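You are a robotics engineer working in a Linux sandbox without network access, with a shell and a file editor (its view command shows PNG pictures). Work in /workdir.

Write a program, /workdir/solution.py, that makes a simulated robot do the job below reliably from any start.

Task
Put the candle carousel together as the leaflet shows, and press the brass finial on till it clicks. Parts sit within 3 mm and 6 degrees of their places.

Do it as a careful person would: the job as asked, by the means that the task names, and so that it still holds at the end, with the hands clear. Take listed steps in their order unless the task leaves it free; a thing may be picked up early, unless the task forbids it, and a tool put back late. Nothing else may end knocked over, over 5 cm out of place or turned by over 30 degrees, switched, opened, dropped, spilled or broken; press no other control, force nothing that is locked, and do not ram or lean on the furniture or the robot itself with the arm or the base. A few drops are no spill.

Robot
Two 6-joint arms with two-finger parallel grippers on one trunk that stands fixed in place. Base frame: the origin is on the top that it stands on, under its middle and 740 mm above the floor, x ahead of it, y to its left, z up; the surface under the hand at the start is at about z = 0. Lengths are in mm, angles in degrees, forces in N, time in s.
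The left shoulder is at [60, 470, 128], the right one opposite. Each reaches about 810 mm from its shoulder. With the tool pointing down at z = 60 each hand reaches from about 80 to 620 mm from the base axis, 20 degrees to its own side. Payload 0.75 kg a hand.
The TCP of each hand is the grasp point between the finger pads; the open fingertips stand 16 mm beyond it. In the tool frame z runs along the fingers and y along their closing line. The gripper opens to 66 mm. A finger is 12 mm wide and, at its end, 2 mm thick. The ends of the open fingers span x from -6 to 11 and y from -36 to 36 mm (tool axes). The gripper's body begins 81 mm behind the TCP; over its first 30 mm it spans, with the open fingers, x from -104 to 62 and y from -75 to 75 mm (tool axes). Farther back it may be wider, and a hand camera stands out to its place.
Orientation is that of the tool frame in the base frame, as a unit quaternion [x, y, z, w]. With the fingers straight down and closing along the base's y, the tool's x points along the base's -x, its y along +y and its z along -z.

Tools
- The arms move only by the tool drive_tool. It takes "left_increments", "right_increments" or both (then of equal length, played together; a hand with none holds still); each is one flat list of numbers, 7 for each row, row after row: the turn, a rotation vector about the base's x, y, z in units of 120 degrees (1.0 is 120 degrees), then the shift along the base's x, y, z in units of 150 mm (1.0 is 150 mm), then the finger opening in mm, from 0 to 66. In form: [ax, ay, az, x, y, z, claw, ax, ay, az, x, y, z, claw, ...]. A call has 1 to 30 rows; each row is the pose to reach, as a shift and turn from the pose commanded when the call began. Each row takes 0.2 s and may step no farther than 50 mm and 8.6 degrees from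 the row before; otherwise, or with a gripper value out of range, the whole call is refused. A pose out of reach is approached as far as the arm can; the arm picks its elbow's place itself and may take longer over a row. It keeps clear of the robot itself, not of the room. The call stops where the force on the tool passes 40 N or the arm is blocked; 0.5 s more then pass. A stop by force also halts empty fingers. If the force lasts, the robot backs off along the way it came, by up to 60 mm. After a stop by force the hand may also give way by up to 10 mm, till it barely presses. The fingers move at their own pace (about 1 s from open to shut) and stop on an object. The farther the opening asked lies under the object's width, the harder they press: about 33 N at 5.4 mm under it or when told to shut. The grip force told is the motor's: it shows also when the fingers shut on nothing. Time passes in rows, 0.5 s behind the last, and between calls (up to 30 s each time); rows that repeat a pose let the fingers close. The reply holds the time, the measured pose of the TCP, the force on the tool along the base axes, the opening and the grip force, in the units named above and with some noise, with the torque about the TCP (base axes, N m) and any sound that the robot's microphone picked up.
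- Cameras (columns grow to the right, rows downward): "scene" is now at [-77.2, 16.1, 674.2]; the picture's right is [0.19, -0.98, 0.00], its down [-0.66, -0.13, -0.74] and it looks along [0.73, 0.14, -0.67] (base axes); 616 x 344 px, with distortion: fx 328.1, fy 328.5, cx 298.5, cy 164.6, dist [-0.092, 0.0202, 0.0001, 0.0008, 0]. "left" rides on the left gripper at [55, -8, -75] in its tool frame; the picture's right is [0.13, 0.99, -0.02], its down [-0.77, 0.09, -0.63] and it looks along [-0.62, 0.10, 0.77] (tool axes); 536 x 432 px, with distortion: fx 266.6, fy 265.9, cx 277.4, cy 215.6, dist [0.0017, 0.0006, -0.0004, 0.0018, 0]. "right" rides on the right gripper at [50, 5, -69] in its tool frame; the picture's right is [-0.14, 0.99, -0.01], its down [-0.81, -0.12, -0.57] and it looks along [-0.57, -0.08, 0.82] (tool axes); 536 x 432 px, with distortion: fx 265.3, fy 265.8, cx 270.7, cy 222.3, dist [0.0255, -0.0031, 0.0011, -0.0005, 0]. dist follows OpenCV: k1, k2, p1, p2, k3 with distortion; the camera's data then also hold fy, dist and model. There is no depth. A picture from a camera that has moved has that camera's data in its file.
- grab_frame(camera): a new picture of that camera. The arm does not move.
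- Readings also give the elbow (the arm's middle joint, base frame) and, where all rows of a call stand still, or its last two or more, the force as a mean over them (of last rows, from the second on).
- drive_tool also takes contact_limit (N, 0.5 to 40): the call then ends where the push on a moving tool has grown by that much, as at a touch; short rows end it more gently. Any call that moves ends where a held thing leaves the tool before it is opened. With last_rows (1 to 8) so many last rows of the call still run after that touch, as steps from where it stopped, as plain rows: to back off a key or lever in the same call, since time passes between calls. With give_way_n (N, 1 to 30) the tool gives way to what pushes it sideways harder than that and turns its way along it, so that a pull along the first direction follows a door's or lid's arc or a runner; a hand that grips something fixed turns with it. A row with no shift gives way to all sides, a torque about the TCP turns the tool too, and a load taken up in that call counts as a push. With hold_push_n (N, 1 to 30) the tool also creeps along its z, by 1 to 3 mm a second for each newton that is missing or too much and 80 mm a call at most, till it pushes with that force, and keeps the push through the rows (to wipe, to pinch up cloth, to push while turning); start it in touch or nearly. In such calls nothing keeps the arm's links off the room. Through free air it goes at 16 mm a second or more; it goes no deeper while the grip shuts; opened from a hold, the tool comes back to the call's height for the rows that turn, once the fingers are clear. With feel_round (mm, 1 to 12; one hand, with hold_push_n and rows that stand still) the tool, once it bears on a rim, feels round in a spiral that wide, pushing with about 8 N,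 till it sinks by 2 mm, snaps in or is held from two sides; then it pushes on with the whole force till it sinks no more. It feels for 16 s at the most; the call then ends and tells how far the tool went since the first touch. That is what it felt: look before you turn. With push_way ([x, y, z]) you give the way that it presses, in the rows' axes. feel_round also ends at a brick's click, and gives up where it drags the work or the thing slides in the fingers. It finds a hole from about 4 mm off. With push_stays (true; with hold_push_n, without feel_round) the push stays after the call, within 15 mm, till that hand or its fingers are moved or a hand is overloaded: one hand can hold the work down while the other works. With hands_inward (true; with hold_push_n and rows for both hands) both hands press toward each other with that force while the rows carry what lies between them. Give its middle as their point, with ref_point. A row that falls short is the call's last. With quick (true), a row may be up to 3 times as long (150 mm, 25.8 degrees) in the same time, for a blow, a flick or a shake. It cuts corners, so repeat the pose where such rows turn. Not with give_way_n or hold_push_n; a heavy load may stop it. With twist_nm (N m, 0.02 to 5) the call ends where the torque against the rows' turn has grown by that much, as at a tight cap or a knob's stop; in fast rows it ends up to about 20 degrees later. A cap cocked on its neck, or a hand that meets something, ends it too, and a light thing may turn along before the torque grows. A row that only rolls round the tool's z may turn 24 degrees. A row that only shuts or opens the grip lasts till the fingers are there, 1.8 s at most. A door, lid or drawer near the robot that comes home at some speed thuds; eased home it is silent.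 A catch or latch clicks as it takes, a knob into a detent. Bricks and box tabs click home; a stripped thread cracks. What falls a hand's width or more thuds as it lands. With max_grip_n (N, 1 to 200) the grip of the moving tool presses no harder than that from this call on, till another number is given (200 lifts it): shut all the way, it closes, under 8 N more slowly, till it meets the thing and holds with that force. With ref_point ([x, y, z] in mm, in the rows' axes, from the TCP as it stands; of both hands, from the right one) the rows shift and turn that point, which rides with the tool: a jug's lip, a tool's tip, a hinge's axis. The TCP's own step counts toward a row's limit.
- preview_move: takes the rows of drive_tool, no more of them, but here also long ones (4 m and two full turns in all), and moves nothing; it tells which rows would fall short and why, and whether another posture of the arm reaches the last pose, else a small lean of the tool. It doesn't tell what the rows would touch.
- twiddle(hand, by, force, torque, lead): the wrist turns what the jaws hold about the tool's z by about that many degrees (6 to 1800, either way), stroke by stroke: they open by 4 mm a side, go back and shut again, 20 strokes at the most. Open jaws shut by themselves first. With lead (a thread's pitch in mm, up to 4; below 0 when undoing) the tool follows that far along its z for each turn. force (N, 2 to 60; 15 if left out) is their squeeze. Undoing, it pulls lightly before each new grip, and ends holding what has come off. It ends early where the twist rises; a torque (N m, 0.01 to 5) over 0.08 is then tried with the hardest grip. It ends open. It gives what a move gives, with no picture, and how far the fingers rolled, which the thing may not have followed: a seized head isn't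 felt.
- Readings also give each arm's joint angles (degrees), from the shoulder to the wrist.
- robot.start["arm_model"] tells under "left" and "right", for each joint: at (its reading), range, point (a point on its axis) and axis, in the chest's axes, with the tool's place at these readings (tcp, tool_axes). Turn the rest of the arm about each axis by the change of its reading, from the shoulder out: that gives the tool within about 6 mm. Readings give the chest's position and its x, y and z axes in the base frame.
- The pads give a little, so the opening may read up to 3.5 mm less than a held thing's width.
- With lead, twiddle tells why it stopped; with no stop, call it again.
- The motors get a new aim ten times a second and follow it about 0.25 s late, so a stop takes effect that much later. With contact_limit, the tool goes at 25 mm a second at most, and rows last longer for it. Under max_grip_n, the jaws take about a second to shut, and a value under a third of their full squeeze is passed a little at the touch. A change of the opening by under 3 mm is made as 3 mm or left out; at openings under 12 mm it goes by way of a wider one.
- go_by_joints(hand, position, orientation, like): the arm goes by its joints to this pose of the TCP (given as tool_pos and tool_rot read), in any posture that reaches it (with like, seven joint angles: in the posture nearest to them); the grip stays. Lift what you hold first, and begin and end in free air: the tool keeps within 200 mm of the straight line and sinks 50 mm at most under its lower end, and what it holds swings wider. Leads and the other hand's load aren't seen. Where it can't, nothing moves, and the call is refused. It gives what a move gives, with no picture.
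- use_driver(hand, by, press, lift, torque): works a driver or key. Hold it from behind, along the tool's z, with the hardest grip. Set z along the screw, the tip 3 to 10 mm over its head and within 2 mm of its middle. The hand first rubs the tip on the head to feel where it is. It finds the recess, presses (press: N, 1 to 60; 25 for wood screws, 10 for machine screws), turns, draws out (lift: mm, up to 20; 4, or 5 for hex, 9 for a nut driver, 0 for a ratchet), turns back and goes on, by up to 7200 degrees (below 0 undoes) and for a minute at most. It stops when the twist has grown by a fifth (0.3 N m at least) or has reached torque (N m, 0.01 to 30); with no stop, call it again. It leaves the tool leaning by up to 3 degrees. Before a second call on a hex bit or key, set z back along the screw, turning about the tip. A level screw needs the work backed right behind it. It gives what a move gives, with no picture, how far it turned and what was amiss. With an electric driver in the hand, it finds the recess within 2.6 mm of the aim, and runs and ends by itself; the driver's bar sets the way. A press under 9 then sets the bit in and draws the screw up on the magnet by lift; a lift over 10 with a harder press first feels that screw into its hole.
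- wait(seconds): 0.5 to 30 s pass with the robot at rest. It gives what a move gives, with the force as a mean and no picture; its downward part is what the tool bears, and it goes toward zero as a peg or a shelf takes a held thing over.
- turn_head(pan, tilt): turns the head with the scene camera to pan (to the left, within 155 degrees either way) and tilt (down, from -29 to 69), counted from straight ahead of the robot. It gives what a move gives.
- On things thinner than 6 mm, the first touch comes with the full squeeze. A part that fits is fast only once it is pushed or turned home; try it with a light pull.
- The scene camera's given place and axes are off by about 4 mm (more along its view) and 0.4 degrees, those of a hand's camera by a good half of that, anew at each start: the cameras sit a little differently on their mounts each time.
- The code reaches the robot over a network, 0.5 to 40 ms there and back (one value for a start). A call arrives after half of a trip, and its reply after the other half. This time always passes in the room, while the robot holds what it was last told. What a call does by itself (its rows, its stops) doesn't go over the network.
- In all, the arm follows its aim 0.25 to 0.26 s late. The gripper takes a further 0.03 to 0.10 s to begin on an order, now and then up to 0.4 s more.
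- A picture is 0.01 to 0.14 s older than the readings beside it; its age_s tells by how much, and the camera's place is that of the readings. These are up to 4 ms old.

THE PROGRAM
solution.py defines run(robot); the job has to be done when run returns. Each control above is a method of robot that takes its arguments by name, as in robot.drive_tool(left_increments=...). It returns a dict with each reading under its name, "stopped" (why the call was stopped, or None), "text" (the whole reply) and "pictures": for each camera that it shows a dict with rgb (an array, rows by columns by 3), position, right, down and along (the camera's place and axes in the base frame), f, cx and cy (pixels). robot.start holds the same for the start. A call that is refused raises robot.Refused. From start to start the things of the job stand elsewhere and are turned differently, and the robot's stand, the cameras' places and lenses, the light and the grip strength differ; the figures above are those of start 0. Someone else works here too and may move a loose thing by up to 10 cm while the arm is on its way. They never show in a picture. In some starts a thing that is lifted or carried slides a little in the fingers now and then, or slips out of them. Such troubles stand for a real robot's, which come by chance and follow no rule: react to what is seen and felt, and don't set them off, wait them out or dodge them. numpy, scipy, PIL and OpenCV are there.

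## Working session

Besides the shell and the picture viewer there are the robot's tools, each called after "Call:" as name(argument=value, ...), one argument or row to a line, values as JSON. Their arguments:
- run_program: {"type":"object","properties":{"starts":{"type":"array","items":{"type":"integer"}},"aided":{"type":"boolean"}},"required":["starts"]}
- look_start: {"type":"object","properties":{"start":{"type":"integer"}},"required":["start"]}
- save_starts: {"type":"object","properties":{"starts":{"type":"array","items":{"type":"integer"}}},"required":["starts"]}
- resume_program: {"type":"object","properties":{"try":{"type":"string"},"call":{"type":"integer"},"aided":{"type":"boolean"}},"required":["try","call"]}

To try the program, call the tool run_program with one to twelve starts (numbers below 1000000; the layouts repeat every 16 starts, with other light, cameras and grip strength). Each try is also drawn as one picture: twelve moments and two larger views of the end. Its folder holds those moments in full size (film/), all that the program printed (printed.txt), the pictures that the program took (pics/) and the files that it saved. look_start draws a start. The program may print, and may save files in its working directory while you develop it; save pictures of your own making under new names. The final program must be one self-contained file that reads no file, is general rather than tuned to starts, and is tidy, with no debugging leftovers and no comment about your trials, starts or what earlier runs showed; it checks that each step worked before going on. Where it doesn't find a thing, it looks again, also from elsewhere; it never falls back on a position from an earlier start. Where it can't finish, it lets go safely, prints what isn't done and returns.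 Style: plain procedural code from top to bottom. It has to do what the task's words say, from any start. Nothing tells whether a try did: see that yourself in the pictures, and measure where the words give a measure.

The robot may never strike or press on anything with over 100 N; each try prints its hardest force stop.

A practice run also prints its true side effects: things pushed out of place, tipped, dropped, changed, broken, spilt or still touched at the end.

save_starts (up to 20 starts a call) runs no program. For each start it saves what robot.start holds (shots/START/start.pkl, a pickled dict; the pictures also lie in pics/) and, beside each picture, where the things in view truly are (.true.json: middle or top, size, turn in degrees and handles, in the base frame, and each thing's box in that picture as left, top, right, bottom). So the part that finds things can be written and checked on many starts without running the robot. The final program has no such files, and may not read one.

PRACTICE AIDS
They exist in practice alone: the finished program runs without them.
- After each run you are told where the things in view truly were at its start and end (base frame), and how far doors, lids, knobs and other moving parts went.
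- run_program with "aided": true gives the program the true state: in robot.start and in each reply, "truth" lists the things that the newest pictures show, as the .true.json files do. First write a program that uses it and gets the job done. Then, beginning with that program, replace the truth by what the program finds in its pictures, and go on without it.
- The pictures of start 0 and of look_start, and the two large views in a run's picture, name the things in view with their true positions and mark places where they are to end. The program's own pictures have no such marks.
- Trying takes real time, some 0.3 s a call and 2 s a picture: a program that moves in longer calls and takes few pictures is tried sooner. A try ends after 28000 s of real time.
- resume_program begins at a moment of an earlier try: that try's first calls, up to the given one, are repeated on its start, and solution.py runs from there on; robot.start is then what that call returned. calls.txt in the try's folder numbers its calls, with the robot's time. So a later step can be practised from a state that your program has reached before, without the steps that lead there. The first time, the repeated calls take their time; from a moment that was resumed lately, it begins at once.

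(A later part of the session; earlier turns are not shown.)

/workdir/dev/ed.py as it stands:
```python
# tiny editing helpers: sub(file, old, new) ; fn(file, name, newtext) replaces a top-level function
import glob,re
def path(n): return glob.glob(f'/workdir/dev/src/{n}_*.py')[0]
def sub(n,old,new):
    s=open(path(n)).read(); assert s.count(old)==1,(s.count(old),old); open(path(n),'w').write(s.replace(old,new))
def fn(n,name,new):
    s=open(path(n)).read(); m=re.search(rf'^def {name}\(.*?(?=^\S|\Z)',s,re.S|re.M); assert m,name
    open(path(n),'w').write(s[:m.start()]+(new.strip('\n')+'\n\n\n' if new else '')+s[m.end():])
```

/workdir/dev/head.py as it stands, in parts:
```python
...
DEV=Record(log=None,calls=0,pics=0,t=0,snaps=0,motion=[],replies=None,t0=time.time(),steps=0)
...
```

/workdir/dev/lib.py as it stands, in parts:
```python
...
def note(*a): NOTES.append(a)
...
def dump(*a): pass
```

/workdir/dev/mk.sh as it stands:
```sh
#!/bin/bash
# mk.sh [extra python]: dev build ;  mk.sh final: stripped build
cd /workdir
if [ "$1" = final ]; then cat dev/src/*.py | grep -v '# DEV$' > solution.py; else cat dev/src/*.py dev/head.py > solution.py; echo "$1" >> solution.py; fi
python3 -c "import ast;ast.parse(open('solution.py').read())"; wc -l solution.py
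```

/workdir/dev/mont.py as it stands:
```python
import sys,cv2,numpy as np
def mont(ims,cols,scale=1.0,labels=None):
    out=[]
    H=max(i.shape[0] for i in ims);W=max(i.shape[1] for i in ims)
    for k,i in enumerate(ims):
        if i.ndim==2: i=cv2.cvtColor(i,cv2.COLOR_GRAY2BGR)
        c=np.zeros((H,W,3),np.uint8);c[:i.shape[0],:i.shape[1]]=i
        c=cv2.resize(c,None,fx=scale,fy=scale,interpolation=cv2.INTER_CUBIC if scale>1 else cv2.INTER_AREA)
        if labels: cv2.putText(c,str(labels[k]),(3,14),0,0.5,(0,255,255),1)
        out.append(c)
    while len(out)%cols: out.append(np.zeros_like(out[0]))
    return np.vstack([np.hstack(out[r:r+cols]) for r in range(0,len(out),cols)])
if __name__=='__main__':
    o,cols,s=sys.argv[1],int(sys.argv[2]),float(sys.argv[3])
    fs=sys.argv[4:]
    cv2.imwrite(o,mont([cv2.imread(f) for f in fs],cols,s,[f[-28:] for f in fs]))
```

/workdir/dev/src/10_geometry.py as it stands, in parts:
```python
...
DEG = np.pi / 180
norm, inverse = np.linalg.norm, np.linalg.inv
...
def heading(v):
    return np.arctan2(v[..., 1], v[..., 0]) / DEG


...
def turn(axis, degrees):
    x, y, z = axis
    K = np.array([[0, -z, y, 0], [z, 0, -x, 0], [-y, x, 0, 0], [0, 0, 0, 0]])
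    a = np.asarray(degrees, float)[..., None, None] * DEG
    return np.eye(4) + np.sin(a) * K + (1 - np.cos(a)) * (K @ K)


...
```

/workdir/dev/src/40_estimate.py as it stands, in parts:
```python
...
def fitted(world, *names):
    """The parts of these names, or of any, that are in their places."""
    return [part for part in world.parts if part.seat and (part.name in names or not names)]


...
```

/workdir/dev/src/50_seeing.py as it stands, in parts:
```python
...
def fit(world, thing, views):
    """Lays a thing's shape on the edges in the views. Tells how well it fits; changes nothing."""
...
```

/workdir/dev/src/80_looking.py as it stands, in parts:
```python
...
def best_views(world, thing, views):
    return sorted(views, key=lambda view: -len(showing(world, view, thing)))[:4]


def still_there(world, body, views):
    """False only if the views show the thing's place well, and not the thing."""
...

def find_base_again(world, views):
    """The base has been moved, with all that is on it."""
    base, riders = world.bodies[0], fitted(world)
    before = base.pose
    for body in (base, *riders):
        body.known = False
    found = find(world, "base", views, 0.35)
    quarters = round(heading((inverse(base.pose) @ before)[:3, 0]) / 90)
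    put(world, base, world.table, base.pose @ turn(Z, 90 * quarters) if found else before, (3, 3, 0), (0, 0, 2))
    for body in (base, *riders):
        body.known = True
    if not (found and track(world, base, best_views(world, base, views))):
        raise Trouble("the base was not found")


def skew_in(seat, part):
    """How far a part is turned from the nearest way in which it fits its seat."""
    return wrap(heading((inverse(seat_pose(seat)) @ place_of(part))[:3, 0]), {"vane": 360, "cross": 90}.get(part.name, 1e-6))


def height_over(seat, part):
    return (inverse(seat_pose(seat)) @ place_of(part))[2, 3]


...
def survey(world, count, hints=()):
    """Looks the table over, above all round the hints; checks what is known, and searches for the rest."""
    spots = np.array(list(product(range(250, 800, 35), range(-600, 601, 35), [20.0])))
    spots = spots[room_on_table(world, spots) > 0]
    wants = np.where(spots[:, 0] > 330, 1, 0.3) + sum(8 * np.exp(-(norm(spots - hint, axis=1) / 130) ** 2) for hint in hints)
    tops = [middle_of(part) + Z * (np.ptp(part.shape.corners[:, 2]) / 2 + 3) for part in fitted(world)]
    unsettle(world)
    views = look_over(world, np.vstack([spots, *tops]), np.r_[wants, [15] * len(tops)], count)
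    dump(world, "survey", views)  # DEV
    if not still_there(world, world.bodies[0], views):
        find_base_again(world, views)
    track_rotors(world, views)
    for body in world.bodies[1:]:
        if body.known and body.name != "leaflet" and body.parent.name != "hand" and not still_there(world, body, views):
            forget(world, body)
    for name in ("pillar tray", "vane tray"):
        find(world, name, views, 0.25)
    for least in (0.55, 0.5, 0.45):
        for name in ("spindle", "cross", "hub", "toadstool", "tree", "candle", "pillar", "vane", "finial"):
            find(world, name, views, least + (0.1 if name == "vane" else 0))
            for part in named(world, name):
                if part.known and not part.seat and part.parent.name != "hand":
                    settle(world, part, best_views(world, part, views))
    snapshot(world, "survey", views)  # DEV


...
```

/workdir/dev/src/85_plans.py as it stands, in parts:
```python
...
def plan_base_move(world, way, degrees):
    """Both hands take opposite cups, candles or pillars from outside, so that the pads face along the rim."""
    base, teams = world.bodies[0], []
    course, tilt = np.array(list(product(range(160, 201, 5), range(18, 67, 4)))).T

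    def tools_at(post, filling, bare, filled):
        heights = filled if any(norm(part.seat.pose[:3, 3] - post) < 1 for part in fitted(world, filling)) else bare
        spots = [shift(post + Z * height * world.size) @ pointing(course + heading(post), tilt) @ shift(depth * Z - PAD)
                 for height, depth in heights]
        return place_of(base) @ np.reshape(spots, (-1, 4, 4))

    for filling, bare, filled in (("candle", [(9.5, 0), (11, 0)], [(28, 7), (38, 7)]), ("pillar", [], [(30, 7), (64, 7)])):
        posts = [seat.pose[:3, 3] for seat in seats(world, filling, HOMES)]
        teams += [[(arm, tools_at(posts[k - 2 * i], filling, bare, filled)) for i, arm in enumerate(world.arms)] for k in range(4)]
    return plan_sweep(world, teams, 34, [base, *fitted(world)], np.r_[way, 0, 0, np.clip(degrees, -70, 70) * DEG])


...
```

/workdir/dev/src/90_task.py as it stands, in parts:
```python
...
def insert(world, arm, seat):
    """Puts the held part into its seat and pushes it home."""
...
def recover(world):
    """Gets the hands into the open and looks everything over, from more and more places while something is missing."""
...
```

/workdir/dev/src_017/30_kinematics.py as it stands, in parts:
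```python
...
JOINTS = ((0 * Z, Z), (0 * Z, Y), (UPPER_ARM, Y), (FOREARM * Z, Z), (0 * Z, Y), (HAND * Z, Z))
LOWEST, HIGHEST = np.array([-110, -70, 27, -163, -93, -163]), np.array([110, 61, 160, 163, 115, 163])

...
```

```bash
cd /workdir/dev/src && cat 90_* ../head.py
```

```text
# ---------------------------------------------------------------- the steps of the job

def raised(pose, height):
    return shift(Z * height) @ pose


def make_way(world, arm, postures):
    """Parks the other arm if it is near any of the postures."""
    room, other = surroundings(world, world.bodies, floor=-500), partner(world, arm)
    room.company = [posture(other)]
    if clearance(room, arm, np.array(postures), FIST).min() < ROOMY:
        park(world, other)


def fetch(world, name):
    """Takes up a part of that name."""
    pick = plan_pick(world, name)
    arm, part, planned = pick.arm, pick.part, place_of(pick.part)
    note("PICK", name, arm.name, planned[:3, 3].round(), pick.cost, pick.joints.round(), "tilt", angle(pick.grip[:3, 2], -Z), apply(pick.grip, PAD), pick.opening, pick.gate.tightest, pick.gate.free)  # DEV
    tool, spot = planned @ pick.grip, apply(pick.grip, PAD)
    make_way(world, arm, [pick.gate.joints, pick.joints])
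    open_hand(world, arm, pick.opening)
    travel(world, arm, pick.gate.joints)
    part.setbacks += 1
    for doubt in (3, 1):
        loosen(world, part, doubt, doubt)
        if not track(world, part, [take_view(world, arm)]) and doubt > 1:
            snapshot(world, "lost", world.views[-1:], part)  # DEV
            forget(world, part)
            raise Trouble(f"the {name} is not where it was")
        snapshot(world, "pick", world.views[-1:], part)  # DEV
        if norm(apply(place_of(part), spot) - apply(planned, spot)) > 9 or angle(place_of(part)[:3, 2], planned[:3, 2]) > 12:
            return
        goal = shift(apply(place_of(part), spot) - apply(planned, spot)) @ tool
        if doubt > 1:
            glide(world, arm, shift(6 * unit(place_of(arm.hand)[:3, 3] - goal[:3, 3]) + 2 * Z) @ goal)
    glide(world, arm, goal, 4)
    line_up(world, arm, goal, PAD, 0.8)
    set_claw(world, arm, 0, max_grip_n=200 if name == "finial" else 25)
    note("gap", arm.gap, width_of(world, name))  # DEV
    if arm.gap < width_of(world, name) / 2:
        set_claw(world, arm, pick.opening)
        forget(world, part)
        raise Trouble(f"the fingers missed the {name}")
    attach(world, part, arm.hand)
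    arm.load, arm.held_gap, part.seat, part.misses = part, arm.gap, None, 0
    glide(world, arm, raised(place_of(arm.hand), 22), 4, freely=False)
    back_out(world, arm)


def release(world, arm, carrier):
    part, arm.load = arm.load, None
    attach(world, part, carrier)
    loosen(world, part, 1.5, 3)
    set_claw(world, arm, arm.gap + 14)
    back_out(world, arm)
    return part


def look_at_work(world, arm, seat):
    """Measures the held part and its seat with both hands' cameras."""
    views = [take_view(world, each) for each in world.arms]
    if seat.home:
        track_carousel(world, views)
    else:
        loosen(world, seat.carrier, (2, 2, 0), (0, 0, 1))
        track(world, seat.carrier, views, 0.3)
    found = track_load(world, arm, views)
    snapshot(world, "work", views, arm.load)  # DEV
    if not found:
        raise Trouble(f"the {arm.load.name} is not seen in the hand")


def tool_for(arm, seat, height):
    """The tool's pose that holds the part so high over its seat."""
    return seat_pose(seat) @ shift(Z * height) @ inverse(arm.load.pose)


def enter(world, arm, seat, mouth):
    """Lines the part up just over the mouth of its seat, and dips it in by the shoulder alone, which keeps it on its line."""
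    part = arm.load
    for offset in (0 * Z, 0 * Z, *spokes(3) * 0.4, 0 * Z, *spokes(4) * 0.8):
        if abs(height_over(seat, part) - mouth - 5) > 2:
            glide(world, arm, tool_for(arm, seat, mouth + 5), 4)
        look_at_work(world, arm, seat)
        joints = joints_for(arm, shift(offset) @ tool_for(arm, seat, mouth - 0.5), bend_of(posture(arm)))
        if not np.isfinite(joints).all():
            break
        upward = np.eye(6)[1] / levers(arm, joints, place_of(part)[:3, 3])[2, 1] / DEG
        line_up(world, arm, tool_at(arm, joints + 4.5 * upward), part.pose[:3, 3], 0.3)
        for depth in (4, 6, 10) if part.name == "candle" else (4, 5.5):
            follow(world, arm, posture(arm) - np.outer((0.5, 1), upward * (height_over(seat, part) - mouth + depth)), freely=False)
            note("enter", offset, (inverse(seat_pose(seat)) @ place_of(part))[:3, 3] - Z * mouth, "F", world.reply[arm.name + "_contact_force"])  # DEV
            if height_over(seat, part) < mouth - 3:
                look_at_work(world, arm, seat)
                note("entered", (inverse(seat_pose(seat)) @ place_of(part))[:3, 3] - Z * mouth, angle(seat_pose(seat)[:3, 2], place_of(part)[:3, 2]))  # DEV
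                if height_over(seat, part) < mouth - 2:
                    return
                break
        glide(world, arm, raised(place_of(arm.hand), 6), 3, freely=False)
    raise Trouble(f"the {part.name} did not go into its seat")


def sink(world, arm, seat, height):
    """Slides the part down its seat's axis to that height."""
    tool = place_of(arm.hand)
    glide(world, arm, shift(seat_pose(seat)[:3, 2] * (height - height_over(seat, arm.load))) @ tool, 4, freely=False)


def insert(world, arm, seat):
    """Puts the held part into its seat and pushes it home."""
    part = arm.load
    hover = joints_for(arm, tool_for(arm, seat, seat.depth + 5), bend_of(seat.joints))
    points = apply(seat_pose(seat) @ shift(Z * (seat.depth + 5)), np.vstack([some(part.shape.skin, 30), spokes(30) * 9]))
    watch(world, arm, [seat.gate.joints, seat.joints, hover], points, 170)
    if seat.home:
        track_carousel(world, [take_view(world, partner(world, arm))])
    travel(world, arm, seat.gate.joints)
    look_at_work(world, arm, seat)
    glide(world, arm, tool_for(arm, seat, seat.depth + 12))
    enter(world, arm, seat, seat.depth)
    if part.name == "cross":
        enter(world, arm, seat, 12 * world.size)
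    sink(world, arm, seat, -1.5)
    for force in (8, 14, 20, 26, 32) if part.name == "finial" else (3, 6, 10, 13):
        note("sunk", (inverse(seat_pose(seat)) @ place_of(part))[:3, 3], "F", world.reply[arm.name + "_contact_force"])  # DEV
        if world.clicked if part.name == "finial" else height_over(seat, part) < 0.7:
            break
        press(world, arm, place_of(part)[:3, 3], -force * Z)
    follow(world, arm, posture(arm), freely=False)


def deliver(world, arm):
    """Puts the held part in its place, or else lays it down for a better grip."""
    part = arm.load
    track_load(world, arm, [take_view(world, arm)])
    snapshot(world, "held", world.views[-1:], part)  # DEV
    seat = plan_place(world, arm)
    note("PLACE", part.name, seat.carrier.name, seat_pose(seat)[:3, 3].round(), seat.cost, seat.joints.round(), seat.gate.tightest, seat.gate.free)  # DEV
    part.misses += 1
    world.clicked = False
    if seat.depth:
        insert(world, arm, seat)
    else:
        make_way(world, arm, [seat.gate.joints, seat.joints])
        travel(world, arm, seat.gate.joints)
        glide(world, arm, tool_for(arm, seat, 12))
        sink(world, arm, seat, 0.5)
    release(world, arm, seat.carrier if seat.home else world.table)
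    views = [take_view(world, each) for each in (world.arms if seat.depth else [arm])]
    if seat.home:
        track_carousel(world, views)
    found = track(world, part, views, 0.25)
    snapshot(world, "placed", views, part)  # DEV
    if not found:
        forget(world, part)
        raise Trouble(f"the {part.name} is not where it was put")
    if seat.home:
        settle(world, part, views)
    note("PLACED", part.name, bool(part.seat))  # DEV


def lead(world, plan):
    """Slides or turns the base, or turns the hub, as planned."""
    body, planned = plan.body, place_of(plan.body)
    note("TURN", body.name, heading(plan.sweep[-1][:3, 0]), (plan.sweep[-1] @ planned - planned)[:2, 3].round(), plan.cost, [(way.arm.name, way.path[0].round(), way.path[-1].round()) for way in plan.ways])  # DEV
    first = plan.ways[0]
    if body.name == "hub":
        watch(world, first.arm, [first.gate.joints, *first.path[::4]], apply(planned, spokes(24) * 80 + Z * 30), 220)
    else:
        make_way(world, first.arm, [first.gate.joints])
    for way in plan.ways:
        open_hand(world, way.arm, plan.opening)
        travel(world, way.arm, way.gate.joints)
    track_carousel(world, [take_view(world, arm) for arm in world.arms])
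    moved = place_of(body) @ inverse(planned)
    if any(norm((moved @ way.tool - way.tool)[:3, 3]) > 7 for way in plan.ways):
        return
    for way in plan.ways:
        glide(world, way.arm, moved @ way.tool, 6)
        line_up(world, way.arm, moved @ way.tool, PAD, 1)
    if body.name == "base":
        for arm in world.arms:
            set_claw(world, arm, 0, max_grip_n=200)
        note("gap", [arm.gap for arm in world.arms])  # DEV
    try:
        if min(arm.gap for arm in world.arms) < 8:
            raise Trouble("the fingers missed a cup")
        play(world, [(way.arm, aim_for(way.arm, way.path + posture(way.arm) - way.path[0], np.sign(np.gradient(way.path, axis=0))))
                     for way in plan.ways])
        note("swept", [(posture(way.arm) - way.path[-1], world.reply[way.arm.name + "_contact_force"], way.arm.gap) for way in plan.ways])  # DEV
        body.pose = inverse(place_of(body.parent)) @ plan.sweep[-1] @ place_of(body)
    finally:
        for way in plan.ways:
            set_claw(world, way.arm, plan.opening)
    loosen(world, world.bodies[0], (3, 3, 0), (0, 0, 3))
    track_carousel(world, [take_view(world, arm) for arm in (*world.arms, None)])
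    snapshot(world, "turned", world.views[-3:], body)  # DEV
    note("led", untwist(inverse(plan.sweep[-1] @ planned) @ place_of(body)) / errors(1, 1))  # DEV
    for way in plan.ways:
        back_out(world, way.arm)


def next_step(world):
    """Does the next thing that is needed. False once every part is in its place."""
    for arm in world.arms:
        if arm.load:
            deliver(world, arm)
            return True
    name = next((part.name for part in world.parts if not part.seat), None)
    if name is None:
        return False
    if not any(part.known and not part.seat for part in named(world, name)):
        raise Trouble(f"the {name} was not found")
    if plan := plan_preparation(world, name):
        lead(world, plan)
    else:
        fetch(world, name)
    return True


def recover(world):
    """Gets the hands into the open and looks everything over, from more and more places while something is missing."""
    for arm in (*world.arms, world.arms[0]):
        with suppress(Trouble):
            park(world, arm)
    for count in (4, 6, 6):
        survey(world, count, [middle_of(world.bodies[0]), *likely_places(world)])
        if all(body.known for body in world.bodies):
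            break


def run(robot):
    robot = watched(robot)  # DEV
    for attempt in range(4):
        world = new_world(robot, attempt)
        try:
            calibrate(world)
            survey(world, 10)
            break
        except Trouble as trouble:
            print(trouble)
    troubles, shaken = 0, not all(body.known for body in world.bodies)
    for _ in range(120):
        try:
            checkpoint(world)  # DEV
            if shaken:
                shaken = False
                recover(world)
            if not next_step(world):
                break
        except (Trouble, robot.Refused) as trouble:
            note("TROUBLE", trouble)  # DEV
            dump(world, "trouble")  # DEV
            troubles, shaken = troubles + 1, True
            if troubles > 6:
                break
    print("not fitted:", [part.name for part in world.parts if not part.seat])




# ---- dev aids
import pickle,time,sys
np.set_printoptions(precision=2,suppress=True,linewidth=250)
DEV=Record(log=None,calls=0,pics=0,t=0,snaps=0,motion=[],replies=None,t0=time.time(),steps=0)
def note(*a):
    if DEV.log is None: DEV.log=open('log.txt','w')
    if a[0]=='motion': DEV.motion.append(a[1:]); return
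    print(f'#{DEV.calls}',*[f'{x:.2f}' if isinstance(x,(float,np.floating)) else x for x in a],file=DEV.log,flush=True)
def watched(robot):
    DEV.replies=open('replies.pkl','wb')
    def wrap_(name):
        def call(**kw):
            DEV.calls+=1
            try: r=getattr(robot,name)(**kw)
            except robot.Refused as e: pickle.dump((name,kw,str(e)),DEV.replies); raise
            DEV.t=r.get('t',DEV.t)
            ex=[l for l in r.get('text','').split('\n') if l and not l.startswith(('left_','right_','chest','head','t:')) and 'allow a turn' not in l]
            if ex and name!='grab_frame': note('  text',ex)
            slim=dict(r); slim['pictures']={k:{a:b for a,b in p.items() if a!='rgb'} for k,p in r.get('pictures',{}).items()}; name=='grab_frame' or slim.pop('truth',None)
            pickle.dump((name,kw,slim),DEV.replies); DEV.replies.flush(); return r
        return call
    return Record(start=robot.start,Refused=robot.Refused,**{n:wrap_(n) for n in('drive_tool','go_by_joints','grab_frame','wait','turn_head')})
def snapshot(world,tag,views,part=None):
    ims=[]
    for view in views:
        im=np.ascontiguousarray(view.picture['rgb'][...,::-1]); H,W=im.shape[:2]; mid=np.array([W/2,H/2]); k=.75; size=(400,320)
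        if part is not None:
            Q=apply(inverse(place_of(view)),(middle_of(part)+place_of(part)[:3,3])/2); mid=project(view,Q); k=min(4,320/(2*(part.shape.radius*.8+20)*view.picture['f']/max(Q[2],30))); size=(320,320)
        if view.arm is not None: k=-k
        A=np.array([[k,0,size[0]/2-k*mid[0]],[0,k,size[1]/2-k*mid[1]]]); im=cv2.warpAffine(im,A,size,flags=cv2.INTER_CUBIC)
        for t in [b for b in world.bodies if b.known and b.name!='leaflet' and (part is None or norm(middle_of(b)-middle_of(part))<b.shape.radius+part.shape.radius+10)]:
            for p in project(view,apply(inverse(place_of(view))@place_of(t),t.shape.point[showing(world,view,t,200)])):
                cv2.circle(im,tuple(((A@np.r_[p,1])*16).round().astype(int).tolist()),8,(0,255,0) if t is part or part is None and t.name not in FURNITURE else (255,120,0),-1,cv2.LINE_AA,4)
        cv2.putText(im,f'{DEV.calls} {tag}',(3,14),0,.5,(0,255,255),1); ims.append(im)
    if len(ims)>4: ims+=[ims[0]*0]*(-len(ims)%4); im=np.vstack([np.hstack(ims[i:i+4]) for i in range(0,len(ims),4)])
    else: im=np.hstack(ims)
    with open('snaps.pkl','ab') as f: pickle.dump((DEV.calls,tag,part and part.name,cv2.imencode('.jpg',im,[1,88])[1].tobytes()),f)
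def dump(world,tag,views=()):
    r,world.robot=world.robot,None; keep=[(v.light,v.grain,v.colours) for v in world.views]; asp={n:f.aspects for n,f in world.shapes.items()}
    for v in world.views: v.light=v.grain=v.colours=None
    pickle.dump((world,list(views)),open(f'world_{DEV.calls:04d}_{tag}.pkl','wb')); world.robot=r
    for v,k in zip(world.views,keep): v.light,v.grain,v.colours=k
def checkpoint(world):
    DEV.steps+=1
    note('=== step',DEV.steps,'t',DEV.t,'real',round(time.time()-DEV.t0),'cpu',round(time.process_time()),'size',world.size*100,'seated',sum(bool(p.seat) for p in world.parts),'unknown',[b.name for b in world.bodies if not b.known])
    pickle.dump(DEV.motion,open('motion.pkl','wb'))
    if DEV.steps>LIMIT: raise Trouble('limit')
LIMIT=999
```

```bash
cd /workdir && cat > tmp/ed1.py <<'EOF'
import sys; sys.path.insert(0,'dev')
from ed import *
sub(30,"np.array([110, 61, 160, 163, 115, 163])","np.array([110, 64, 160, 163, 115, 163])")
sub(85,"np.r_[way, 0, 0, np.clip(degrees, -70, 70) * DEG])","np.r_[way, 0, 0, np.clip(degrees + 4 * np.sign(degrees), -70, 70) * DEG])")
sub(80,'''def find_base_again(world, views):''','''def track_base(world, views):
    """Follows the base. Its rim fits however it is turned, so other turns are tried after a poor fit."""
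    base = world.bodies[0]
    before, views = base.pose, best_views(world, base, views)

    def quality(degrees):
        base.pose = before @ turn(Z, degrees)
        return fit(world, base, views).quality - 0.12 * bool(degrees)

    if quality(0) < 0.55:
        quality(max(range(-45, 45, 3), key=quality))
        note("base turn", heading((inverse(before) @ base.pose)[:3, 0]))  # DEV
    return still_there(world, base, views)


def find_base_again(world, views):''')
sub(80,'''    if not still_there(world, world.bodies[0], views):
        find_base_again''','''    if not track_base(world, views):
        find_base_again''')
sub(80,'''    if not still_there(world, world.bodies[0], views):
        raise''','''    if not track_base(world, views):
        raise''')
sub(90,'''    print("not fitted:"''','''    with suppress(Trouble):  # DEV
        recover(world)  # DEV
    note("END", [(p.name, height_over(p.seat, p).round(1), skew_in(p.seat, p).round(1)) for p in fitted(world)])  # DEV
    dump(world, "end")  # DEV
    print("not fitted:"''')
EOF
python3 tmp/ed1.py && bash dev/mk.sh && cat tmp/t_plan.py && cat dev/st.py && cat dev/lib.py && du -sh runs && df -h /workdir | tail -1 && free -g
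```

```text
2157 solution.py
import sys; sys.path.insert(0,'dev')
from lib import *
from multiprocessing import Pool
DX=float(os.environ.get('DX',0))
def job(s):
    w=fresh(s); o=f'{s}:'; t0=time.time(); w.bodies[0].pose=shift(X*DX)@w.bodies[0].pose
    for name,n in STEPS:
        o+=f' |{name[:3]}'
        for it in range(2*n+8):
            if all(p.seat for p in named(w,name)): break
            try:
                if plan:=plan_preparation(w,name):
                    b=plan.body; p0=place_of(b); b.pose=inverse(place_of(b.parent))@plan.sweep[-1]@p0; a=heading(plan.sweep[-1][:3,0]); c=sum(x.cost for x in plan.ways)
                    if b.name=='hub': b.pose=b.pose@turn(Z,-10*np.sign(a)); o+=' H'
                    else: o+=f' B{a:.0f}/{norm((place_of(b)-p0)[:3,3]):.0f}'
                    if c>4: o+=f'[{c:.0f}]'
                    continue
                p=plan_pick(w,name); a=p.arm; part=p.part; a.reading=p.joints; a.pose=frames(a,p.joints)[-1]; a.load=part; a.gap=width_of(w,name); part.parent=a.hand; part.pose=inverse(p.grip); part.seat=None
                o+=f' {a.name[0]}{angle(p.grip[:3,2],-Z):.0f}'+('f' if p.grip[2,0]>0.01 else '')+(f"[{c:.0f}]" if (c:=p.cost)>6 else "")
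                q=plan_place(w,a); part.parent=q.carrier; part.pose=q.pose
                if q.carrier.name==HOMES[name][0]: part.seat=q
                else: o+='>'+q.carrier.name[:2]
                c=q.cost
                if c>3: o+=f'({c:.0f})'
                a.load=None
            except Trouble as e:
                o+=f' !!{e}'
                for a in w.arms:
                    if a.load: a.load.known=False; a.load=None
                break
    return o+f' {time.time()-t0:.0f}s'
for r in Pool(2).imap(job,[int(a) for a in sys.argv[1:]] or range(16)): print(r,flush=True)
# st.py RUN : one line per delivery
import sys,re,glob
for d in sorted(glob.glob(f'/workdir/runs/{sys.argv[1]}')):
    print('--',d.split('/')[-1]); cur=''
    for l in open(d+'/log.txt'):
        w=l.split(); 
        if len(w)<2: continue
        v=[[float(x) for x in m.replace(',',' ').split()] for m in re.findall(r'\[([-\d\. ,e]+)\]',l)]
        if w[1] in('PICK','TURN','TROUBLE') or w[1]=='PLACE' and '>' in cur:
            if cur: print(cur)
            cur=''
        if w[1]=='PICK': cur=f'{w[0]} {w[2]} {w[3][0]} t{float(w[w.index("tilt")+1]):.0f}'
        if w[1] in('TURN','TROUBLE'): cur=l.strip()[:70]
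        if w[1]=='PLACE': cur+=f' >{w[3]}({v[0][0]:.0f},{v[0][1]:.0f})'
        if w[1]=='line_up' and '>' in cur: cur+=f' L{w[2]}'
        if w[1]=='enter': cur+=f' e{v[1][2]:.1f}'
        if w[1]=='entered': cur+=f' E{v[0][2]:.1f}'
        if w[1]=='sunk': cur+=f' s{v[0][2]:.1f}'
        if w[1]=='PLACED': cur+=' OK' if w[3]=='True' else ' no'
    print(cur)
# dev: load the program's sources + helpers
import sys,glob,pickle,json,time,os,copy
os.environ.setdefault('OMP_NUM_THREADS','1'); os.environ.setdefault('OPENBLAS_NUM_THREADS','1')
sys.path.insert(0,'/workdir/dev')
for f in sorted(glob.glob('/workdir/dev/src/*.py')): exec(compile(open(f).read(),f,'exec'))
from mont import mont
np.set_printoptions(precision=2,suppress=True,linewidth=170); cv2.setNumThreads(1)
SC=np.array([0.9702, 1.0955, 1.0056, 1.0739, 1.0433, 1.0585, 1.0462, 1.0195, 0.9737, 1.0246, 0.9927, 1.0282, 1.0179, 0.9927, 1.023, 0.9702])*.9535
def survey_log(s): return pickle.load(open(glob.glob(f'/workdir/runs/00[78]_start{s}/log.pkl')[0],'rb'))
TN={'carousel base':'base','spindle turntable':'spindle','toadstool':'toadstool','little fir tree':'tree','turned pillar':'pillar','little candle':'candle','top cross':'cross','vane hub':'hub','carousel vane':'vane'}
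def truth(s):
    out=[]
    for f in glob.glob(f'/workdir/shots/{s}/pics/*.true.json')+glob.glob(f'/workdir/shots/{s+16}/pics/*.true.json'):
        for t in json.load(open(f))['things']:
            t['name']=TN.get(t['name'],t['name'])
            if not any(o['name']==t['name'] and norm(np.array(o['centre'])-t['centre'])<3 for o in out): out.append(t)
    return out
def draw(world,view,things=None,k=1.0,crop=None,size=300,dots=True):
    im=np.ascontiguousarray(view.picture['rgb'][...,::-1]); H,W=im.shape[:2]; mid=np.array([W/2,H/2]); out=(int(W*k),int(H*k))
    if crop is not None:
        Q=apply(inverse(place_of(view)),np.array(crop[0],float)); mid=project(view,Q); k=size/(2*crop[1]*view.picture['f']/max(Q[2],30)); out=(size,size)
    if view.arm is not None: k=-k
    A=np.array([[k,0,out[0]/2-k*mid[0]],[0,k,out[1]/2-k*mid[1]]]); im=cv2.warpAffine(im,A,out,flags=cv2.INTER_CUBIC)
    im=np.clip(im*(235/max(np.percentile(im,99),60)),0,255).astype(np.uint8)
    for t in (things or [b for b in world.bodies if b.known]) if dots else ():
        uv=project(view,apply(inverse(place_of(view))@place_of(t),t.shape.point[showing(world,view,t)]))
        for p in uv: cv2.circle(im,tuple(((A@np.r_[p,1])*16).round().astype(int).tolist()),10,(255,0,0) if t.name[-4:] in('tray','flet') else (0,255,0),-1,cv2.LINE_AA,4)
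    return im
def out(ims,cols,name='a',**kw): cv2.imwrite(f'/workdir/tmp/{name}.png',mont(ims,cols,**kw))
NOTES=[]
def note(*a): NOTES.append(a)
def fmt(a): return ' '.join(f'{x:.2f}' if isinstance(x,(float,np.floating)) else str(x) for x in a)
COL={GREEN:(60,160,60),ORANGE:(0,140,255),RED:(50,50,200),WALNUT:(50,60,90),WHITE:(235,235,235),BRASS:(30,170,200),WOOD:(120,170,210),GREY:(128,128,128)}
def load(s):
    return pickle.load(open(f'/workdir/tmp/world{s}.pkl','rb'))
def ortho(w,az=0,el=90,mid=(480,0,0),k=.6,size=(700,330),bulk=None,only=None):
    im=np.full((size[1],size[0],3),(200,170,150),np.uint8); R=(turn(Z,az)@turn(Y,el))[:3,:3]  # x=view dir
    P=[];C=[];Rr=[]
    for b in w.bodies:
        if b.known and (only is None or b.name in only):
            p=apply(place_of(b),b.shape.skin); c=np.array([COL[i] for i in b.shape.paint])*(0.75 if 'tray' in b.name else 1)*(0.8+0.2*np.sin(p[:,2:]/6)); P.append(p);C.append(c);Rr.append(np.full(len(p),6 if b.name=='leaflet' else 2.4 if 'tray' in b.name else 1.3))
    if bulk is not None: P.append(bulk[:,:3]);C.append(np.full((len(bulk),3),60)+np.random.default_rng(0).integers(0,50,(len(bulk),1)));Rr.append(bulk[:,3])
    P=(np.vstack(P)-mid)@R;C=np.vstack(C);Rr=np.hstack(Rr)
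    for i in np.argsort(-P[:,0]): cv2.circle(im,(int((size[0]/2-k*P[i,1])*16),int((size[1]/2-k*P[i,2])*16)),int(Rr[i]*k*16),C[i].tolist(),-1,cv2.LINE_AA,4)
    return im
def fresh(s):
    """planner test world from the old search results"""
    o=load(s); st=o.robot.start; w=new_world(Record(wait=lambda **k:st,grab_frame=lambda camera:st),0); w.robot=None; correct(w,np.r_[o.size-1,np.zeros(6*SLOTS)]); w.table.pose=o.table.pose; w.table_edges=o.table_edges
    for b,c in zip(*(sorted(x.bodies,key=lambda b:b.name) for x in (w,o))):
        b.pose,b.known=c.pose,c.known
        if b.name=='vane' and b.pose[2,2]<0: b.pose=b.pose@shift(Z*5.7)@turn(X,180)@shift(-Z*5.7)
    if s in(2,12): w.bodies[1].pose=w.bodies[1].pose@shift(X*65*w.size)
    for b in w.parts:
        if b.name in('pillar','candle') and b.pose[2,2]<.9: b.known=False
    for b in w.parts:
        if not b.known:
            b.pose=inverse(w.table.pose)@seat_pose(free_seats(w,b.name,RACKS)[0]) if b.name in RACKS else shift([560,520,9])@turn(Z,170)@turn(Y,87); b.known=True
    for a in w.arms: a.reading=np.array([0,-35,128,0,72,0.]); a.pose=frames(a,posture(a))[-1]
    return w
def undump(pattern):
    w,views=pickle.load(open(sorted(glob.glob(f'/workdir/runs/{pattern}*.pkl'))[0],'rb'))
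    for v in w.views: v.colours={}; developed(v)
    return w,views
def snapshot(*a): pass
def dump(*a): pass
2.3G	runs
/dev/vda        252G  5.7G   76G   7% /
               total        used        free      shared  buff/cache   available
Mem:               3           0           3           0           0           3
Swap:              0           0           0
```

Call:
run_program(
  starts=[112,113,114,115,116,117,118,119],
)

```text
start 112: the program ran to its end; ended at 1384 s after 1213 calls; force stops 0; side effects: carousel fir is still touched; picture: runs/022_start112/film.png
truly, at the start (base frame, mm): carousel base middle [446.0, 33.0, 20.0], turned 76.0 degrees; turned pillar middle [379.0, -348.0, 68.0], turned 94.0 degrees; little candle middle [439.0, -344.0, 40.0], turned 94.0 degrees; turned pillar middle [375.0, -293.0, 68.0], turned 94.0 degrees; little candle middle [435.0, -288.0, 40.0], turned 94.0 degrees; turned pillar middle [371.0, -237.0, 68.0], turned 94.0 degrees; little candle middle [431.0, -233.0, 40.0], turned 94.0 degrees; turned pillar middle [367.0, -182.0, 68.0], turned 94.0 degrees; little candle middle [427.0, -177.0, 40.0], turned -101.0 degrees; spindle turntable middle [553.0, -315.0, 77.0], turned 94.0 degrees; top cross middle [544.0, -195.0, 20.0], turned 94.0 degrees; little fir tree middle [462.0, 463.0, 32.0], turned 28.0 degrees; toadstool middle [418.0, 491.0, 24.0], turned 0.0 degrees; carousel vane middle [444.0, 209.0, 26.0], turned 177.0 degrees; carousel vane middle [447.0, 266.0, 26.0], turned 177.0 degrees; carousel vane middle [450.0, 324.0, 26.0], turned 177.0 degrees
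truly, at the end (base frame, mm): carousel base middle [446.0, 33.0, 20.0], turned 76.0 degrees; turned pillar middle [379.0, -348.0, 68.0], turned 94.0 degrees; little candle middle [439.0, -344.0, 40.0], turned 94.0 degrees; turned pillar middle [375.0, -293.0, 68.0], turned 94.0 degrees; little candle middle [435.0, -288.0, 40.0], turned 94.0 degrees; turned pillar middle [371.0, -237.0, 68.0], turned 94.0 degrees; little candle middle [431.0, -233.0, 40.0], turned 94.0 degrees; turned pillar middle [367.0, -182.0, 68.0], turned 94.0 degrees; little candle middle [427.0, -177.0, 40.0], turned -101.0 degrees; spindle turntable middle [446.0, 33.0, 94.0], turned 121.0 degrees; top cross middle [544.0, -195.0, 20.0], turned 94.0 degrees; little fir tree middle [494.0, 124.0, 171.0], turned 166.0 degrees; toadstool middle [418.0, 491.0, 24.0], turned 0.0 degrees; vane hub middle [638.0, 465.0, 7.0], turned -41.0 degrees; carousel vane middle [444.0, 208.0, 26.0], turned 177.0 degrees; carousel vane middle [447.0, 265.0, 26.0], turned 177.0 degrees
not fitted: ['tree', 'toadstool', 'pillar', 'pillar', 'pillar', 'pillar', 'candle', 'candle', 'candle', 'candle', 'cross', 'hub', 'vane', 'vane', 'vane', 'vane', 'vane', 'vane', 'finial']

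start 113: the program ran to its end; ended at 1324 s after 1147 calls; force stops 0; side effects: carousel fir is still touched; picture: runs/022_start113/film.png
truly, at the start (base frame, mm): carousel base middle [453.0, 30.0, 15.0], turned 81.0 degrees; turned pillar middle [344.0, -333.0, 69.0], turned 83.0 degrees; little candle middle [411.0, -341.0, 38.0], turned 83.0 degrees; turned pillar middle [351.0, -270.0, 69.0], turned 83.0 degrees; little candle middle [419.0, -279.0, 38.0], turned 83.0 degrees; turned pillar middle [359.0, -208.0, 69.0], turned 83.0 degrees; little candle middle [426.0, -216.0, 38.0], turned 83.0 degrees; turned pillar middle [367.0, -146.0, 69.0], turned 140.0 degrees; spindle turntable middle [543.0, -334.0, 80.0], turned 83.0 degrees; top cross middle [560.0, -199.0, 15.0], turned 83.0 degrees; little fir tree middle [646.0, 407.0, 37.0], turned -32.0 degrees; toadstool middle [525.0, 482.0, 20.0], turned -12.0 degrees; vane hub middle [416.0, 503.0, 1.0], turned 15.0 degrees; carousel vane middle [460.0, 183.0, 22.0], turned -177.0 degrees; carousel vane middle [471.0, 268.0, 22.0], turned -178.0 degrees; carousel vane middle [469.0, 333.0, 22.0], turned -178.0 degrees
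truly, at the end (base frame, mm): carousel base middle [453.0, 30.0, 15.0], turned 81.0 degrees; turned pillar middle [359.0, -208.0, 69.0], turned 83.0 degrees; little candle middle [426.0, -216.0, 38.0], turned 83.0 degrees; turned pillar middle [367.0, -146.0, 69.0], turned 140.0 degrees; little candle middle [410.0, -165.0, 38.0], turned -119.0 degrees; spindle turntable middle [453.0, 30.0, 99.0], turned 92.0 degrees; top cross middle [560.0, -199.0, 15.0], turned 83.0 degrees; little fir tree middle [333.0, 470.0, 269.0], turned -73.0 degrees; toadstool middle [525.0, 482.0, 20.0], turned -12.0 degrees; vane hub middle [416.0, 503.0, 1.0], turned 15.0 degrees; carousel vane middle [460.0, 183.0, 22.0], turned -177.0 degrees; carousel vane middle [471.0, 268.0, 22.0], turned -178.0 degrees; carousel vane middle [469.0, 333.0, 22.0], turned -178.0 degrees; carousel vane middle [684.0, 215.0, 22.0], turned -15.0 degrees; carousel vane middle [622.0, 273.0, 22.0], turned -178.0 degrees; carousel vane middle [620.0, 338.0, 22.0], turned -178.0 degrees
not fitted: ['tree', 'toadstool', 'pillar', 'pillar', 'pillar', 'pillar', 'candle', 'candle', 'candle', 'candle', 'cross', 'hub', 'vane', 'vane', 'vane', 'vane', 'vane', 'vane', 'finial']

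start 114: the program ran to its end; ended at 1459 s after 1156 calls; force stops 0; side effects: none; picture: runs/022_start114/film.png
truly, at the start (base frame, mm): carousel base middle [466.0, -62.0, 11.0], turned 91.0 degrees; turned pillar middle [423.0, -436.0, 61.0], turned 87.0 degrees; little candle middle [485.0, -440.0, 32.0], turned 87.0 degrees; turned pillar middle [426.0, -379.0, 61.0], turned 87.0 degrees; little candle middle [488.0, -382.0, 32.0], turned 87.0 degrees; turned pillar middle [429.0, -321.0, 61.0], turned 87.0 degrees; little candle middle [491.0, -325.0, 32.0], turned 87.0 degrees; turned pillar middle [432.0, -264.0, 61.0], turned 87.0 degrees; little candle middle [494.0, -267.0, 32.0], turned 87.0 degrees; spindle turntable middle [606.0, -425.0, 71.0], turned 87.0 degrees; top cross middle [612.0, -301.0, 11.0], turned 87.0 degrees; little fir tree middle [441.0, 321.0, 31.0], turned 137.0 degrees; toadstool middle [392.0, 372.0, 15.0], turned 65.0 degrees; vane hub middle [659.0, 416.0, -2.0], turned -111.0 degrees; carousel vane middle [494.0, 115.0, 17.0], turned -179.0 degrees; carousel vane middle [492.0, 175.0, 17.0], turned -179.0 degrees
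truly, at the end (base frame, mm): carousel base middle [445.0, -37.0, 11.0], turned 121.0 degrees; turned pillar middle [507.0, -51.0, 63.0], turned 162.0 degrees; little candle middle [374.0, -80.0, 49.0], turned 34.0 degrees; turned pillar middle [430.0, -99.0, 63.0], turned 54.0 degrees; little candle middle [402.0, 34.0, 49.0], turned 160.0 degrees; turned pillar middle [460.0, 25.0, 63.0], turned -144.0 degrees; little candle middle [515.0, 6.0, 49.0], turned 8.0 degrees; turned pillar middle [383.0, -22.0, 63.0], turned -100.0 degrees; little candle middle [488.0, -107.0, 49.0], turned -162.0 degrees; spindle turntable middle [445.0, -37.0, 88.0], turned -110.0 degrees; top cross middle [445.0, -36.0, 118.0], turned -148.0 degrees; little fir tree middle [455.0, -9.0, 50.0], turned -147.0 degrees; toadstool middle [434.0, -64.0, 42.0], turned -3.0 degrees; vane hub middle [445.0, -37.0, 142.0], turned -118.0 degrees; carousel vane middle [411.0, 17.0, 151.0], turned 122.0 degrees; carousel vane middle [381.0, -39.0, 151.0], turned -178.0 degrees
not fitted: []

start 115: the program ran to its end; ended at 1900 s after 1479 calls; force stops 0; side effects: none; picture: runs/022_start115/film.png
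truly, at the start (base frame, mm): carousel base middle [442.0, -65.0, 15.0], turned 75.0 degrees; turned pillar middle [324.0, -430.0, 67.0], turned 83.0 degrees; little candle middle [390.0, -437.0, 37.0], turned 83.0 degrees; turned pillar middle [331.0, -369.0, 67.0], turned 83.0 degrees; little candle middle [397.0, -376.0, 37.0], turned 83.0 degrees; turned pillar middle [338.0, -308.0, 67.0], turned 83.0 degrees; little candle middle [404.0, -315.0, 37.0], turned 83.0 degrees; turned pillar middle [345.0, -247.0, 67.0], turned -177.0 degrees; little candle middle [391.0, -255.0, 37.0], turned 119.0 degrees; spindle turntable middle [520.0, -430.0, 78.0], turned 83.0 degrees; top cross middle [535.0, -297.0, 15.0], turned 83.0 degrees; little fir tree middle [580.0, 291.0, 36.0], turned -41.0 degrees; toadstool middle [417.0, 312.0, 28.0], turned -68.0 degrees; vane hub middle [512.0, 401.0, 0.0], turned -139.0 degrees; carousel vane middle [426.0, 112.0, 22.0], turned -32.0 degrees; carousel vane middle [439.0, 174.0, 21.0], turned 169.0 degrees
truly, at the end (base frame, mm): carousel base middle [430.0, -62.0, 15.0], turned 55.0 degrees; turned pillar middle [497.0, -50.0, 70.0], turned -129.0 degrees; little candle middle [480.0, 11.0, 55.0], turned -39.0 degrees; turned pillar middle [363.0, -75.0, 70.0], turned 145.0 degrees; little candle middle [503.0, -112.0, 55.0], turned -55.0 degrees; turned pillar middle [418.0, 4.0, 70.0], turned -172.0 degrees; little candle middle [357.0, -12.0, 55.0], turned -96.0 degrees; turned pillar middle [442.0, -129.0, 70.0], turned 40.0 degrees; little candle middle [381.0, -135.0, 55.0], turned 139.0 degrees; spindle turntable middle [430.0, -62.0, 96.0], turned -158.0 degrees; top cross middle [430.0, -62.0, 128.0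], turned -35.0 degrees; little fir tree middle [459.0, -50.0, 57.0], turned 149.0 degrees; toadstool middle [401.0, -75.0, 48.0], turned 163.0 degrees; vane hub middle [430.0, -62.0, 155.0], turned 119.0 degrees; carousel vane middle [465.0, -5.0, 165.0], turned 59.0 degrees; carousel vane middle [462.0, -122.0, 161.0], turned -61.0 degrees
not fitted: ['vane', 'finial']

start 116: the program ran to its end; ended at 1599 s after 1379 calls; force stops 0; side effects: carousel fir is still touched; picture: runs/022_start116/film.png
truly, at the start (base frame, mm): carousel base middle [469.0, -103.0, 21.0], turned 76.0 degrees; turned pillar middle [361.0, -460.0, 72.0], turned 87.0 degrees; little candle middle [425.0, -463.0, 42.0], turned 87.0 degrees; turned pillar middle [364.0, -400.0, 72.0], turned 87.0 degrees; little candle middle [428.0, -404.0, 42.0], turned 87.0 degrees; turned pillar middle [367.0, -340.0, 72.0], turned 87.0 degrees; little candle middle [432.0, -344.0, 42.0], turned 87.0 degrees; turned pillar middle [370.0, -281.0, 72.0], turned 87.0 degrees; little candle middle [435.0, -284.0, 42.0], turned 87.0 degrees; spindle turntable middle [551.0, -448.0, 82.0], turned 87.0 degrees; top cross middle [558.0, -319.0, 21.0], turned 87.0 degrees; little fir tree middle [437.0, 377.0, 34.0], turned -142.0 degrees; toadstool middle [375.0, 377.0, 25.0], turned -137.0 degrees; vane hub middle [528.0, 365.0, 7.0], turned -75.0 degrees; carousel vane middle [508.0, 59.0, 27.0], turned 19.0 degrees; carousel vane middle [455.0, 134.0, 27.0], turned -178.0 degrees
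truly, at the end (base frame, mm): carousel base middle [422.0, -90.0, 21.0], turned 77.0 degrees; turned pillar middle [361.0, -460.0, 72.0], turned 87.0 degrees; turned pillar middle [364.0, -400.0, 72.0], turned 87.0 degrees; turned pillar middle [367.0, -340.0, 72.0], turned 87.0 degrees; little candle middle [432.0, -344.0, 42.0], turned 87.0 degrees; turned pillar middle [370.0, -281.0, 72.0], turned 87.0 degrees; little candle middle [435.0, -284.0, 42.0], turned 87.0 degrees; spindle turntable middle [422.0, -90.0, 100.0], turned -136.0 degrees; top cross middle [558.0, -319.0, 21.0], turned 87.0 degrees; little fir tree middle [320.0, 473.0, 279.0], turned -52.0 degrees; toadstool middle [375.0, 377.0, 25.0], turned -137.0 degrees; vane hub middle [528.0, 365.0, 7.0], turned -75.0 degrees; carousel vane middle [509.0, 59.0, 27.0], turned 19.0 degrees; carousel vane middle [455.0, 134.0, 27.0], turned -178.0 degrees; carousel vane middle [453.0, 196.0, 27.0], turned -178.0 degrees; carousel vane middle [669.0, -2.0, 6.0], turned -64.0 degrees
not fitted: ['tree', 'toadstool', 'pillar', 'pillar', 'pillar', 'pillar', 'candle', 'candle', 'candle', 'candle', 'cross', 'hub', 'vane', 'vane', 'vane', 'vane', 'vane', 'vane', 'finial']

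start 117: the program ran to its end; ended at 702 s after 523 calls; force stops 0; side effects: none; picture: runs/022_start117/film.png
truly, at the start (base frame, mm): carousel base middle [416.0, -99.0, 18.0], turned 84.0 degrees; turned pillar middle [326.0, -457.0, 70.0], turned 86.0 degrees; little candle middle [392.0, -462.0, 40.0], turned 86.0 degrees; turned pillar middle [331.0, -397.0, 70.0], turned 86.0 degrees; little candle middle [396.0, -401.0, 40.0], turned 86.0 degrees; turned pillar middle [335.0, -336.0, 70.0], turned 86.0 degrees; little candle middle [400.0, -341.0, 40.0], turned 86.0 degrees; turned pillar middle [339.0, -276.0, 70.0], turned 48.0 degrees; little candle middle [385.0, -274.0, 40.0], turned -90.0 degrees; spindle turntable middle [519.0, -449.0, 81.0], turned 86.0 degrees; top cross middle [529.0, -318.0, 18.0], turned 86.0 degrees; little fir tree middle [471.0, 231.0, 39.0], turned -5.0 degrees; toadstool middle [447.0, 354.0, 23.0], turned -176.0 degrees; vane hub middle [574.0, 353.0, 4.0], turned -64.0 degrees; carousel vane middle [419.0, 66.0, 25.0], turned 173.0 degrees; carousel vane middle [426.0, 128.0, 25.0], turned 174.0 degrees
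truly, at the end (base frame, mm): carousel base middle [416.0, -99.0, 18.0], turned 84.0 degrees; turned pillar middle [468.0, -57.0, 73.0], turned 118.0 degrees; little candle middle [504.0, -107.0, 58.0], turned -128.0 degrees; turned pillar middle [364.0, -141.0, 73.0], turned -166.0 degrees; little candle middle [396.0, -401.0, 40.0], turned 86.0 degrees; turned pillar middle [373.0, -47.0, 73.0], turned 158.0 degrees; little candle middle [329.0, -90.0, 58.0], turned -62.0 degrees; turned pillar middle [458.0, -151.0, 73.0], turned -99.0 degrees; little candle middle [408.0, -186.0, 58.0], turned -167.0 degrees; spindle turntable middle [416.0, -99.0, 99.0], turned 32.0 degrees; top cross middle [528.0, -318.0, 18.0], turned 86.0 degrees; little fir tree middle [442.0, -82.0, 59.0], turned -174.0 degrees; toadstool middle [390.0, -115.0, 51.0], turned 56.0 degrees; vane hub middle [574.0, 353.0, 4.0], turned -64.0 degrees; carousel vane middle [419.0, 66.0, 25.0], turned 173.0 degrees; carousel vane middle [426.0, 128.0, 25.0], turned 174.0 degrees
not fitted: ['candle', 'cross', 'hub', 'vane', 'vane', 'vane', 'vane', 'vane', 'vane', 'finial']

start 118: the program ran to its end; ended at 1415 s after 1027 calls; force stops 0; side effects: carousel vane4 is still touched; picture: runs/022_start118/film.png
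truly, at the start (base frame, mm): carousel base middle [466.0, -40.0, 15.0], turned 91.0 degrees; turned pillar middle [414.0, -400.0, 67.0], turned 94.0 degrees; little candle middle [478.0, -396.0, 37.0], turned 94.0 degrees; turned pillar middle [410.0, -341.0, 67.0], turned 94.0 degrees; little candle middle [474.0, -336.0, 37.0], turned 94.0 degrees; turned pillar middle [406.0, -281.0, 67.0], turned 94.0 degrees; little candle middle [470.0, -276.0, 37.0], turned 94.0 degrees; turned pillar middle [401.0, -221.0, 67.0], turned -70.0 degrees; little candle middle [466.0, -217.0, 37.0], turned -145.0 degrees; spindle turntable middle [601.0, -366.0, 77.0], turned 94.0 degrees; top cross middle [592.0, -236.0, 15.0], turned 94.0 degrees; little fir tree middle [614.0, 459.0, 28.0], turned 147.0 degrees; toadstool middle [440.0, 428.0, 20.0], turned -71.0 degrees; vane hub middle [532.0, 427.0, 1.0], turned -162.0 degrees; carousel vane middle [463.0, 142.0, 22.0], turned -7.0 degrees; carousel vane middle [424.0, 216.0, 22.0], turned -176.0 degrees
truly, at the end (base frame, mm): carousel base middle [422.0, -4.0, 15.0], turned -16.0 degrees; turned pillar middle [363.0, -36.0, 70.0], turned -97.0 degrees; little candle middle [396.0, -87.0, 56.0], turned -15.0 degrees; turned pillar middle [480.0, 27.0, 70.0], turned -131.0 degrees; little candle middle [504.0, -29.0, 55.0], turned 77.0 degrees; turned pillar middle [390.0, 53.0, 70.0], turned -76.0 degrees; little candle middle [340.0, 23.0, 55.0], turned 45.0 degrees; turned pillar middle [453.0, -63.0, 70.0], turned 149.0 degrees; little candle middle [447.0, 77.0, 55.0], turned 100.0 degrees; spindle turntable middle [422.0, -5.0, 95.0], turned 115.0 degrees; top cross middle [423.0, -4.0, 126.0], turned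 163.0 degrees; little fir tree middle [435.0, -32.0, 56.0], turned -134.0 degrees; toadstool middle [409.0, 23.0, 48.0], turned 59.0 degrees; vane hub middle [422.0, -5.0, 152.0], turned -55.0 degrees; carousel vane middle [357.0, -9.0, 162.0], turned -176.0 degrees; carousel vane middle [488.0, 1.0, 160.0], turned 5.0 degrees
not fitted: ['vane', 'finial']

start 119: the program ran to its end; ended at 1473 s after 1122 calls; force stops 0; side effects: none; picture: runs/022_start119/film.png
truly, at the start (base frame, mm): carousel base middle [475.0, 95.0, 15.0], turned 85.0 degrees; turned pillar middle [391.0, -282.0, 65.0], turned 92.0 degrees; little candle middle [455.0, -279.0, 36.0], turned 92.0 degrees; turned pillar middle [389.0, -224.0, 65.0], turned 92.0 degrees; little candle middle [452.0, -221.0, 36.0], turned 92.0 degrees; turned pillar middle [387.0, -165.0, 65.0], turned 92.0 degrees; little candle middle [450.0, -163.0, 36.0], turned 92.0 degrees; turned pillar middle [384.0, -107.0, 65.0], turned 92.0 degrees; little candle middle [427.0, -94.0, 36.0], turned 45.0 degrees; spindle turntable middle [575.0, -253.0, 75.0], turned 92.0 degrees; top cross middle [570.0, -126.0, 15.0], turned 92.0 degrees; little fir tree middle [320.0, 450.0, 36.0], turned -95.0 degrees; toadstool middle [440.0, 452.0, 27.0], turned -45.0 degrees; vane hub middle [421.0, 568.0, 2.0], turned 46.0 degrees; carousel vane middle [411.0, 266.0, 22.0], turned -172.0 degrees; carousel vane middle [403.0, 326.0, 22.0], turned -172.0 degrees
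truly, at the end (base frame, mm): carousel base middle [391.0, 53.0, 15.0], turned -32.0 degrees; turned pillar middle [455.0, 66.0, 68.0], turned -115.0 degrees; little candle middle [346.0, -18.0, 55.0], turned 92.0 degrees; turned pillar middle [406.0, -11.0, 68.0], turned -54.0 degrees; little candle middle [462.0, 8.0, 54.0], turned 54.0 degrees; turned pillar middle [377.0, 116.0, 68.0], turned 64.0 degrees; little candle middle [437.0, 122.0, 54.0], turned -36.0 degrees; turned pillar middle [328.0, 38.0, 68.0], turned 64.0 degrees; little candle middle [321.0, 97.0, 56.0], turned -63.0 degrees; spindle turntable middle [391.0, 52.0, 93.0], turned 103.0 degrees; top cross middle [392.0, 52.0, 123.0], turned 58.0 degrees; little fir tree middle [398.0, 23.0, 55.0], turned 123.0 degrees; toadstool middle [385.0, 82.0, 47.0], turned 93.0 degrees; vane hub middle [391.0, 53.0, 148.0], turned -57.0 degrees; carousel vane middle [456.0, 56.0, 157.0], turned 3.0 degrees; carousel vane middle [426.0, -1.0, 157.0], turned -57.0 degrees
not fitted: []
```

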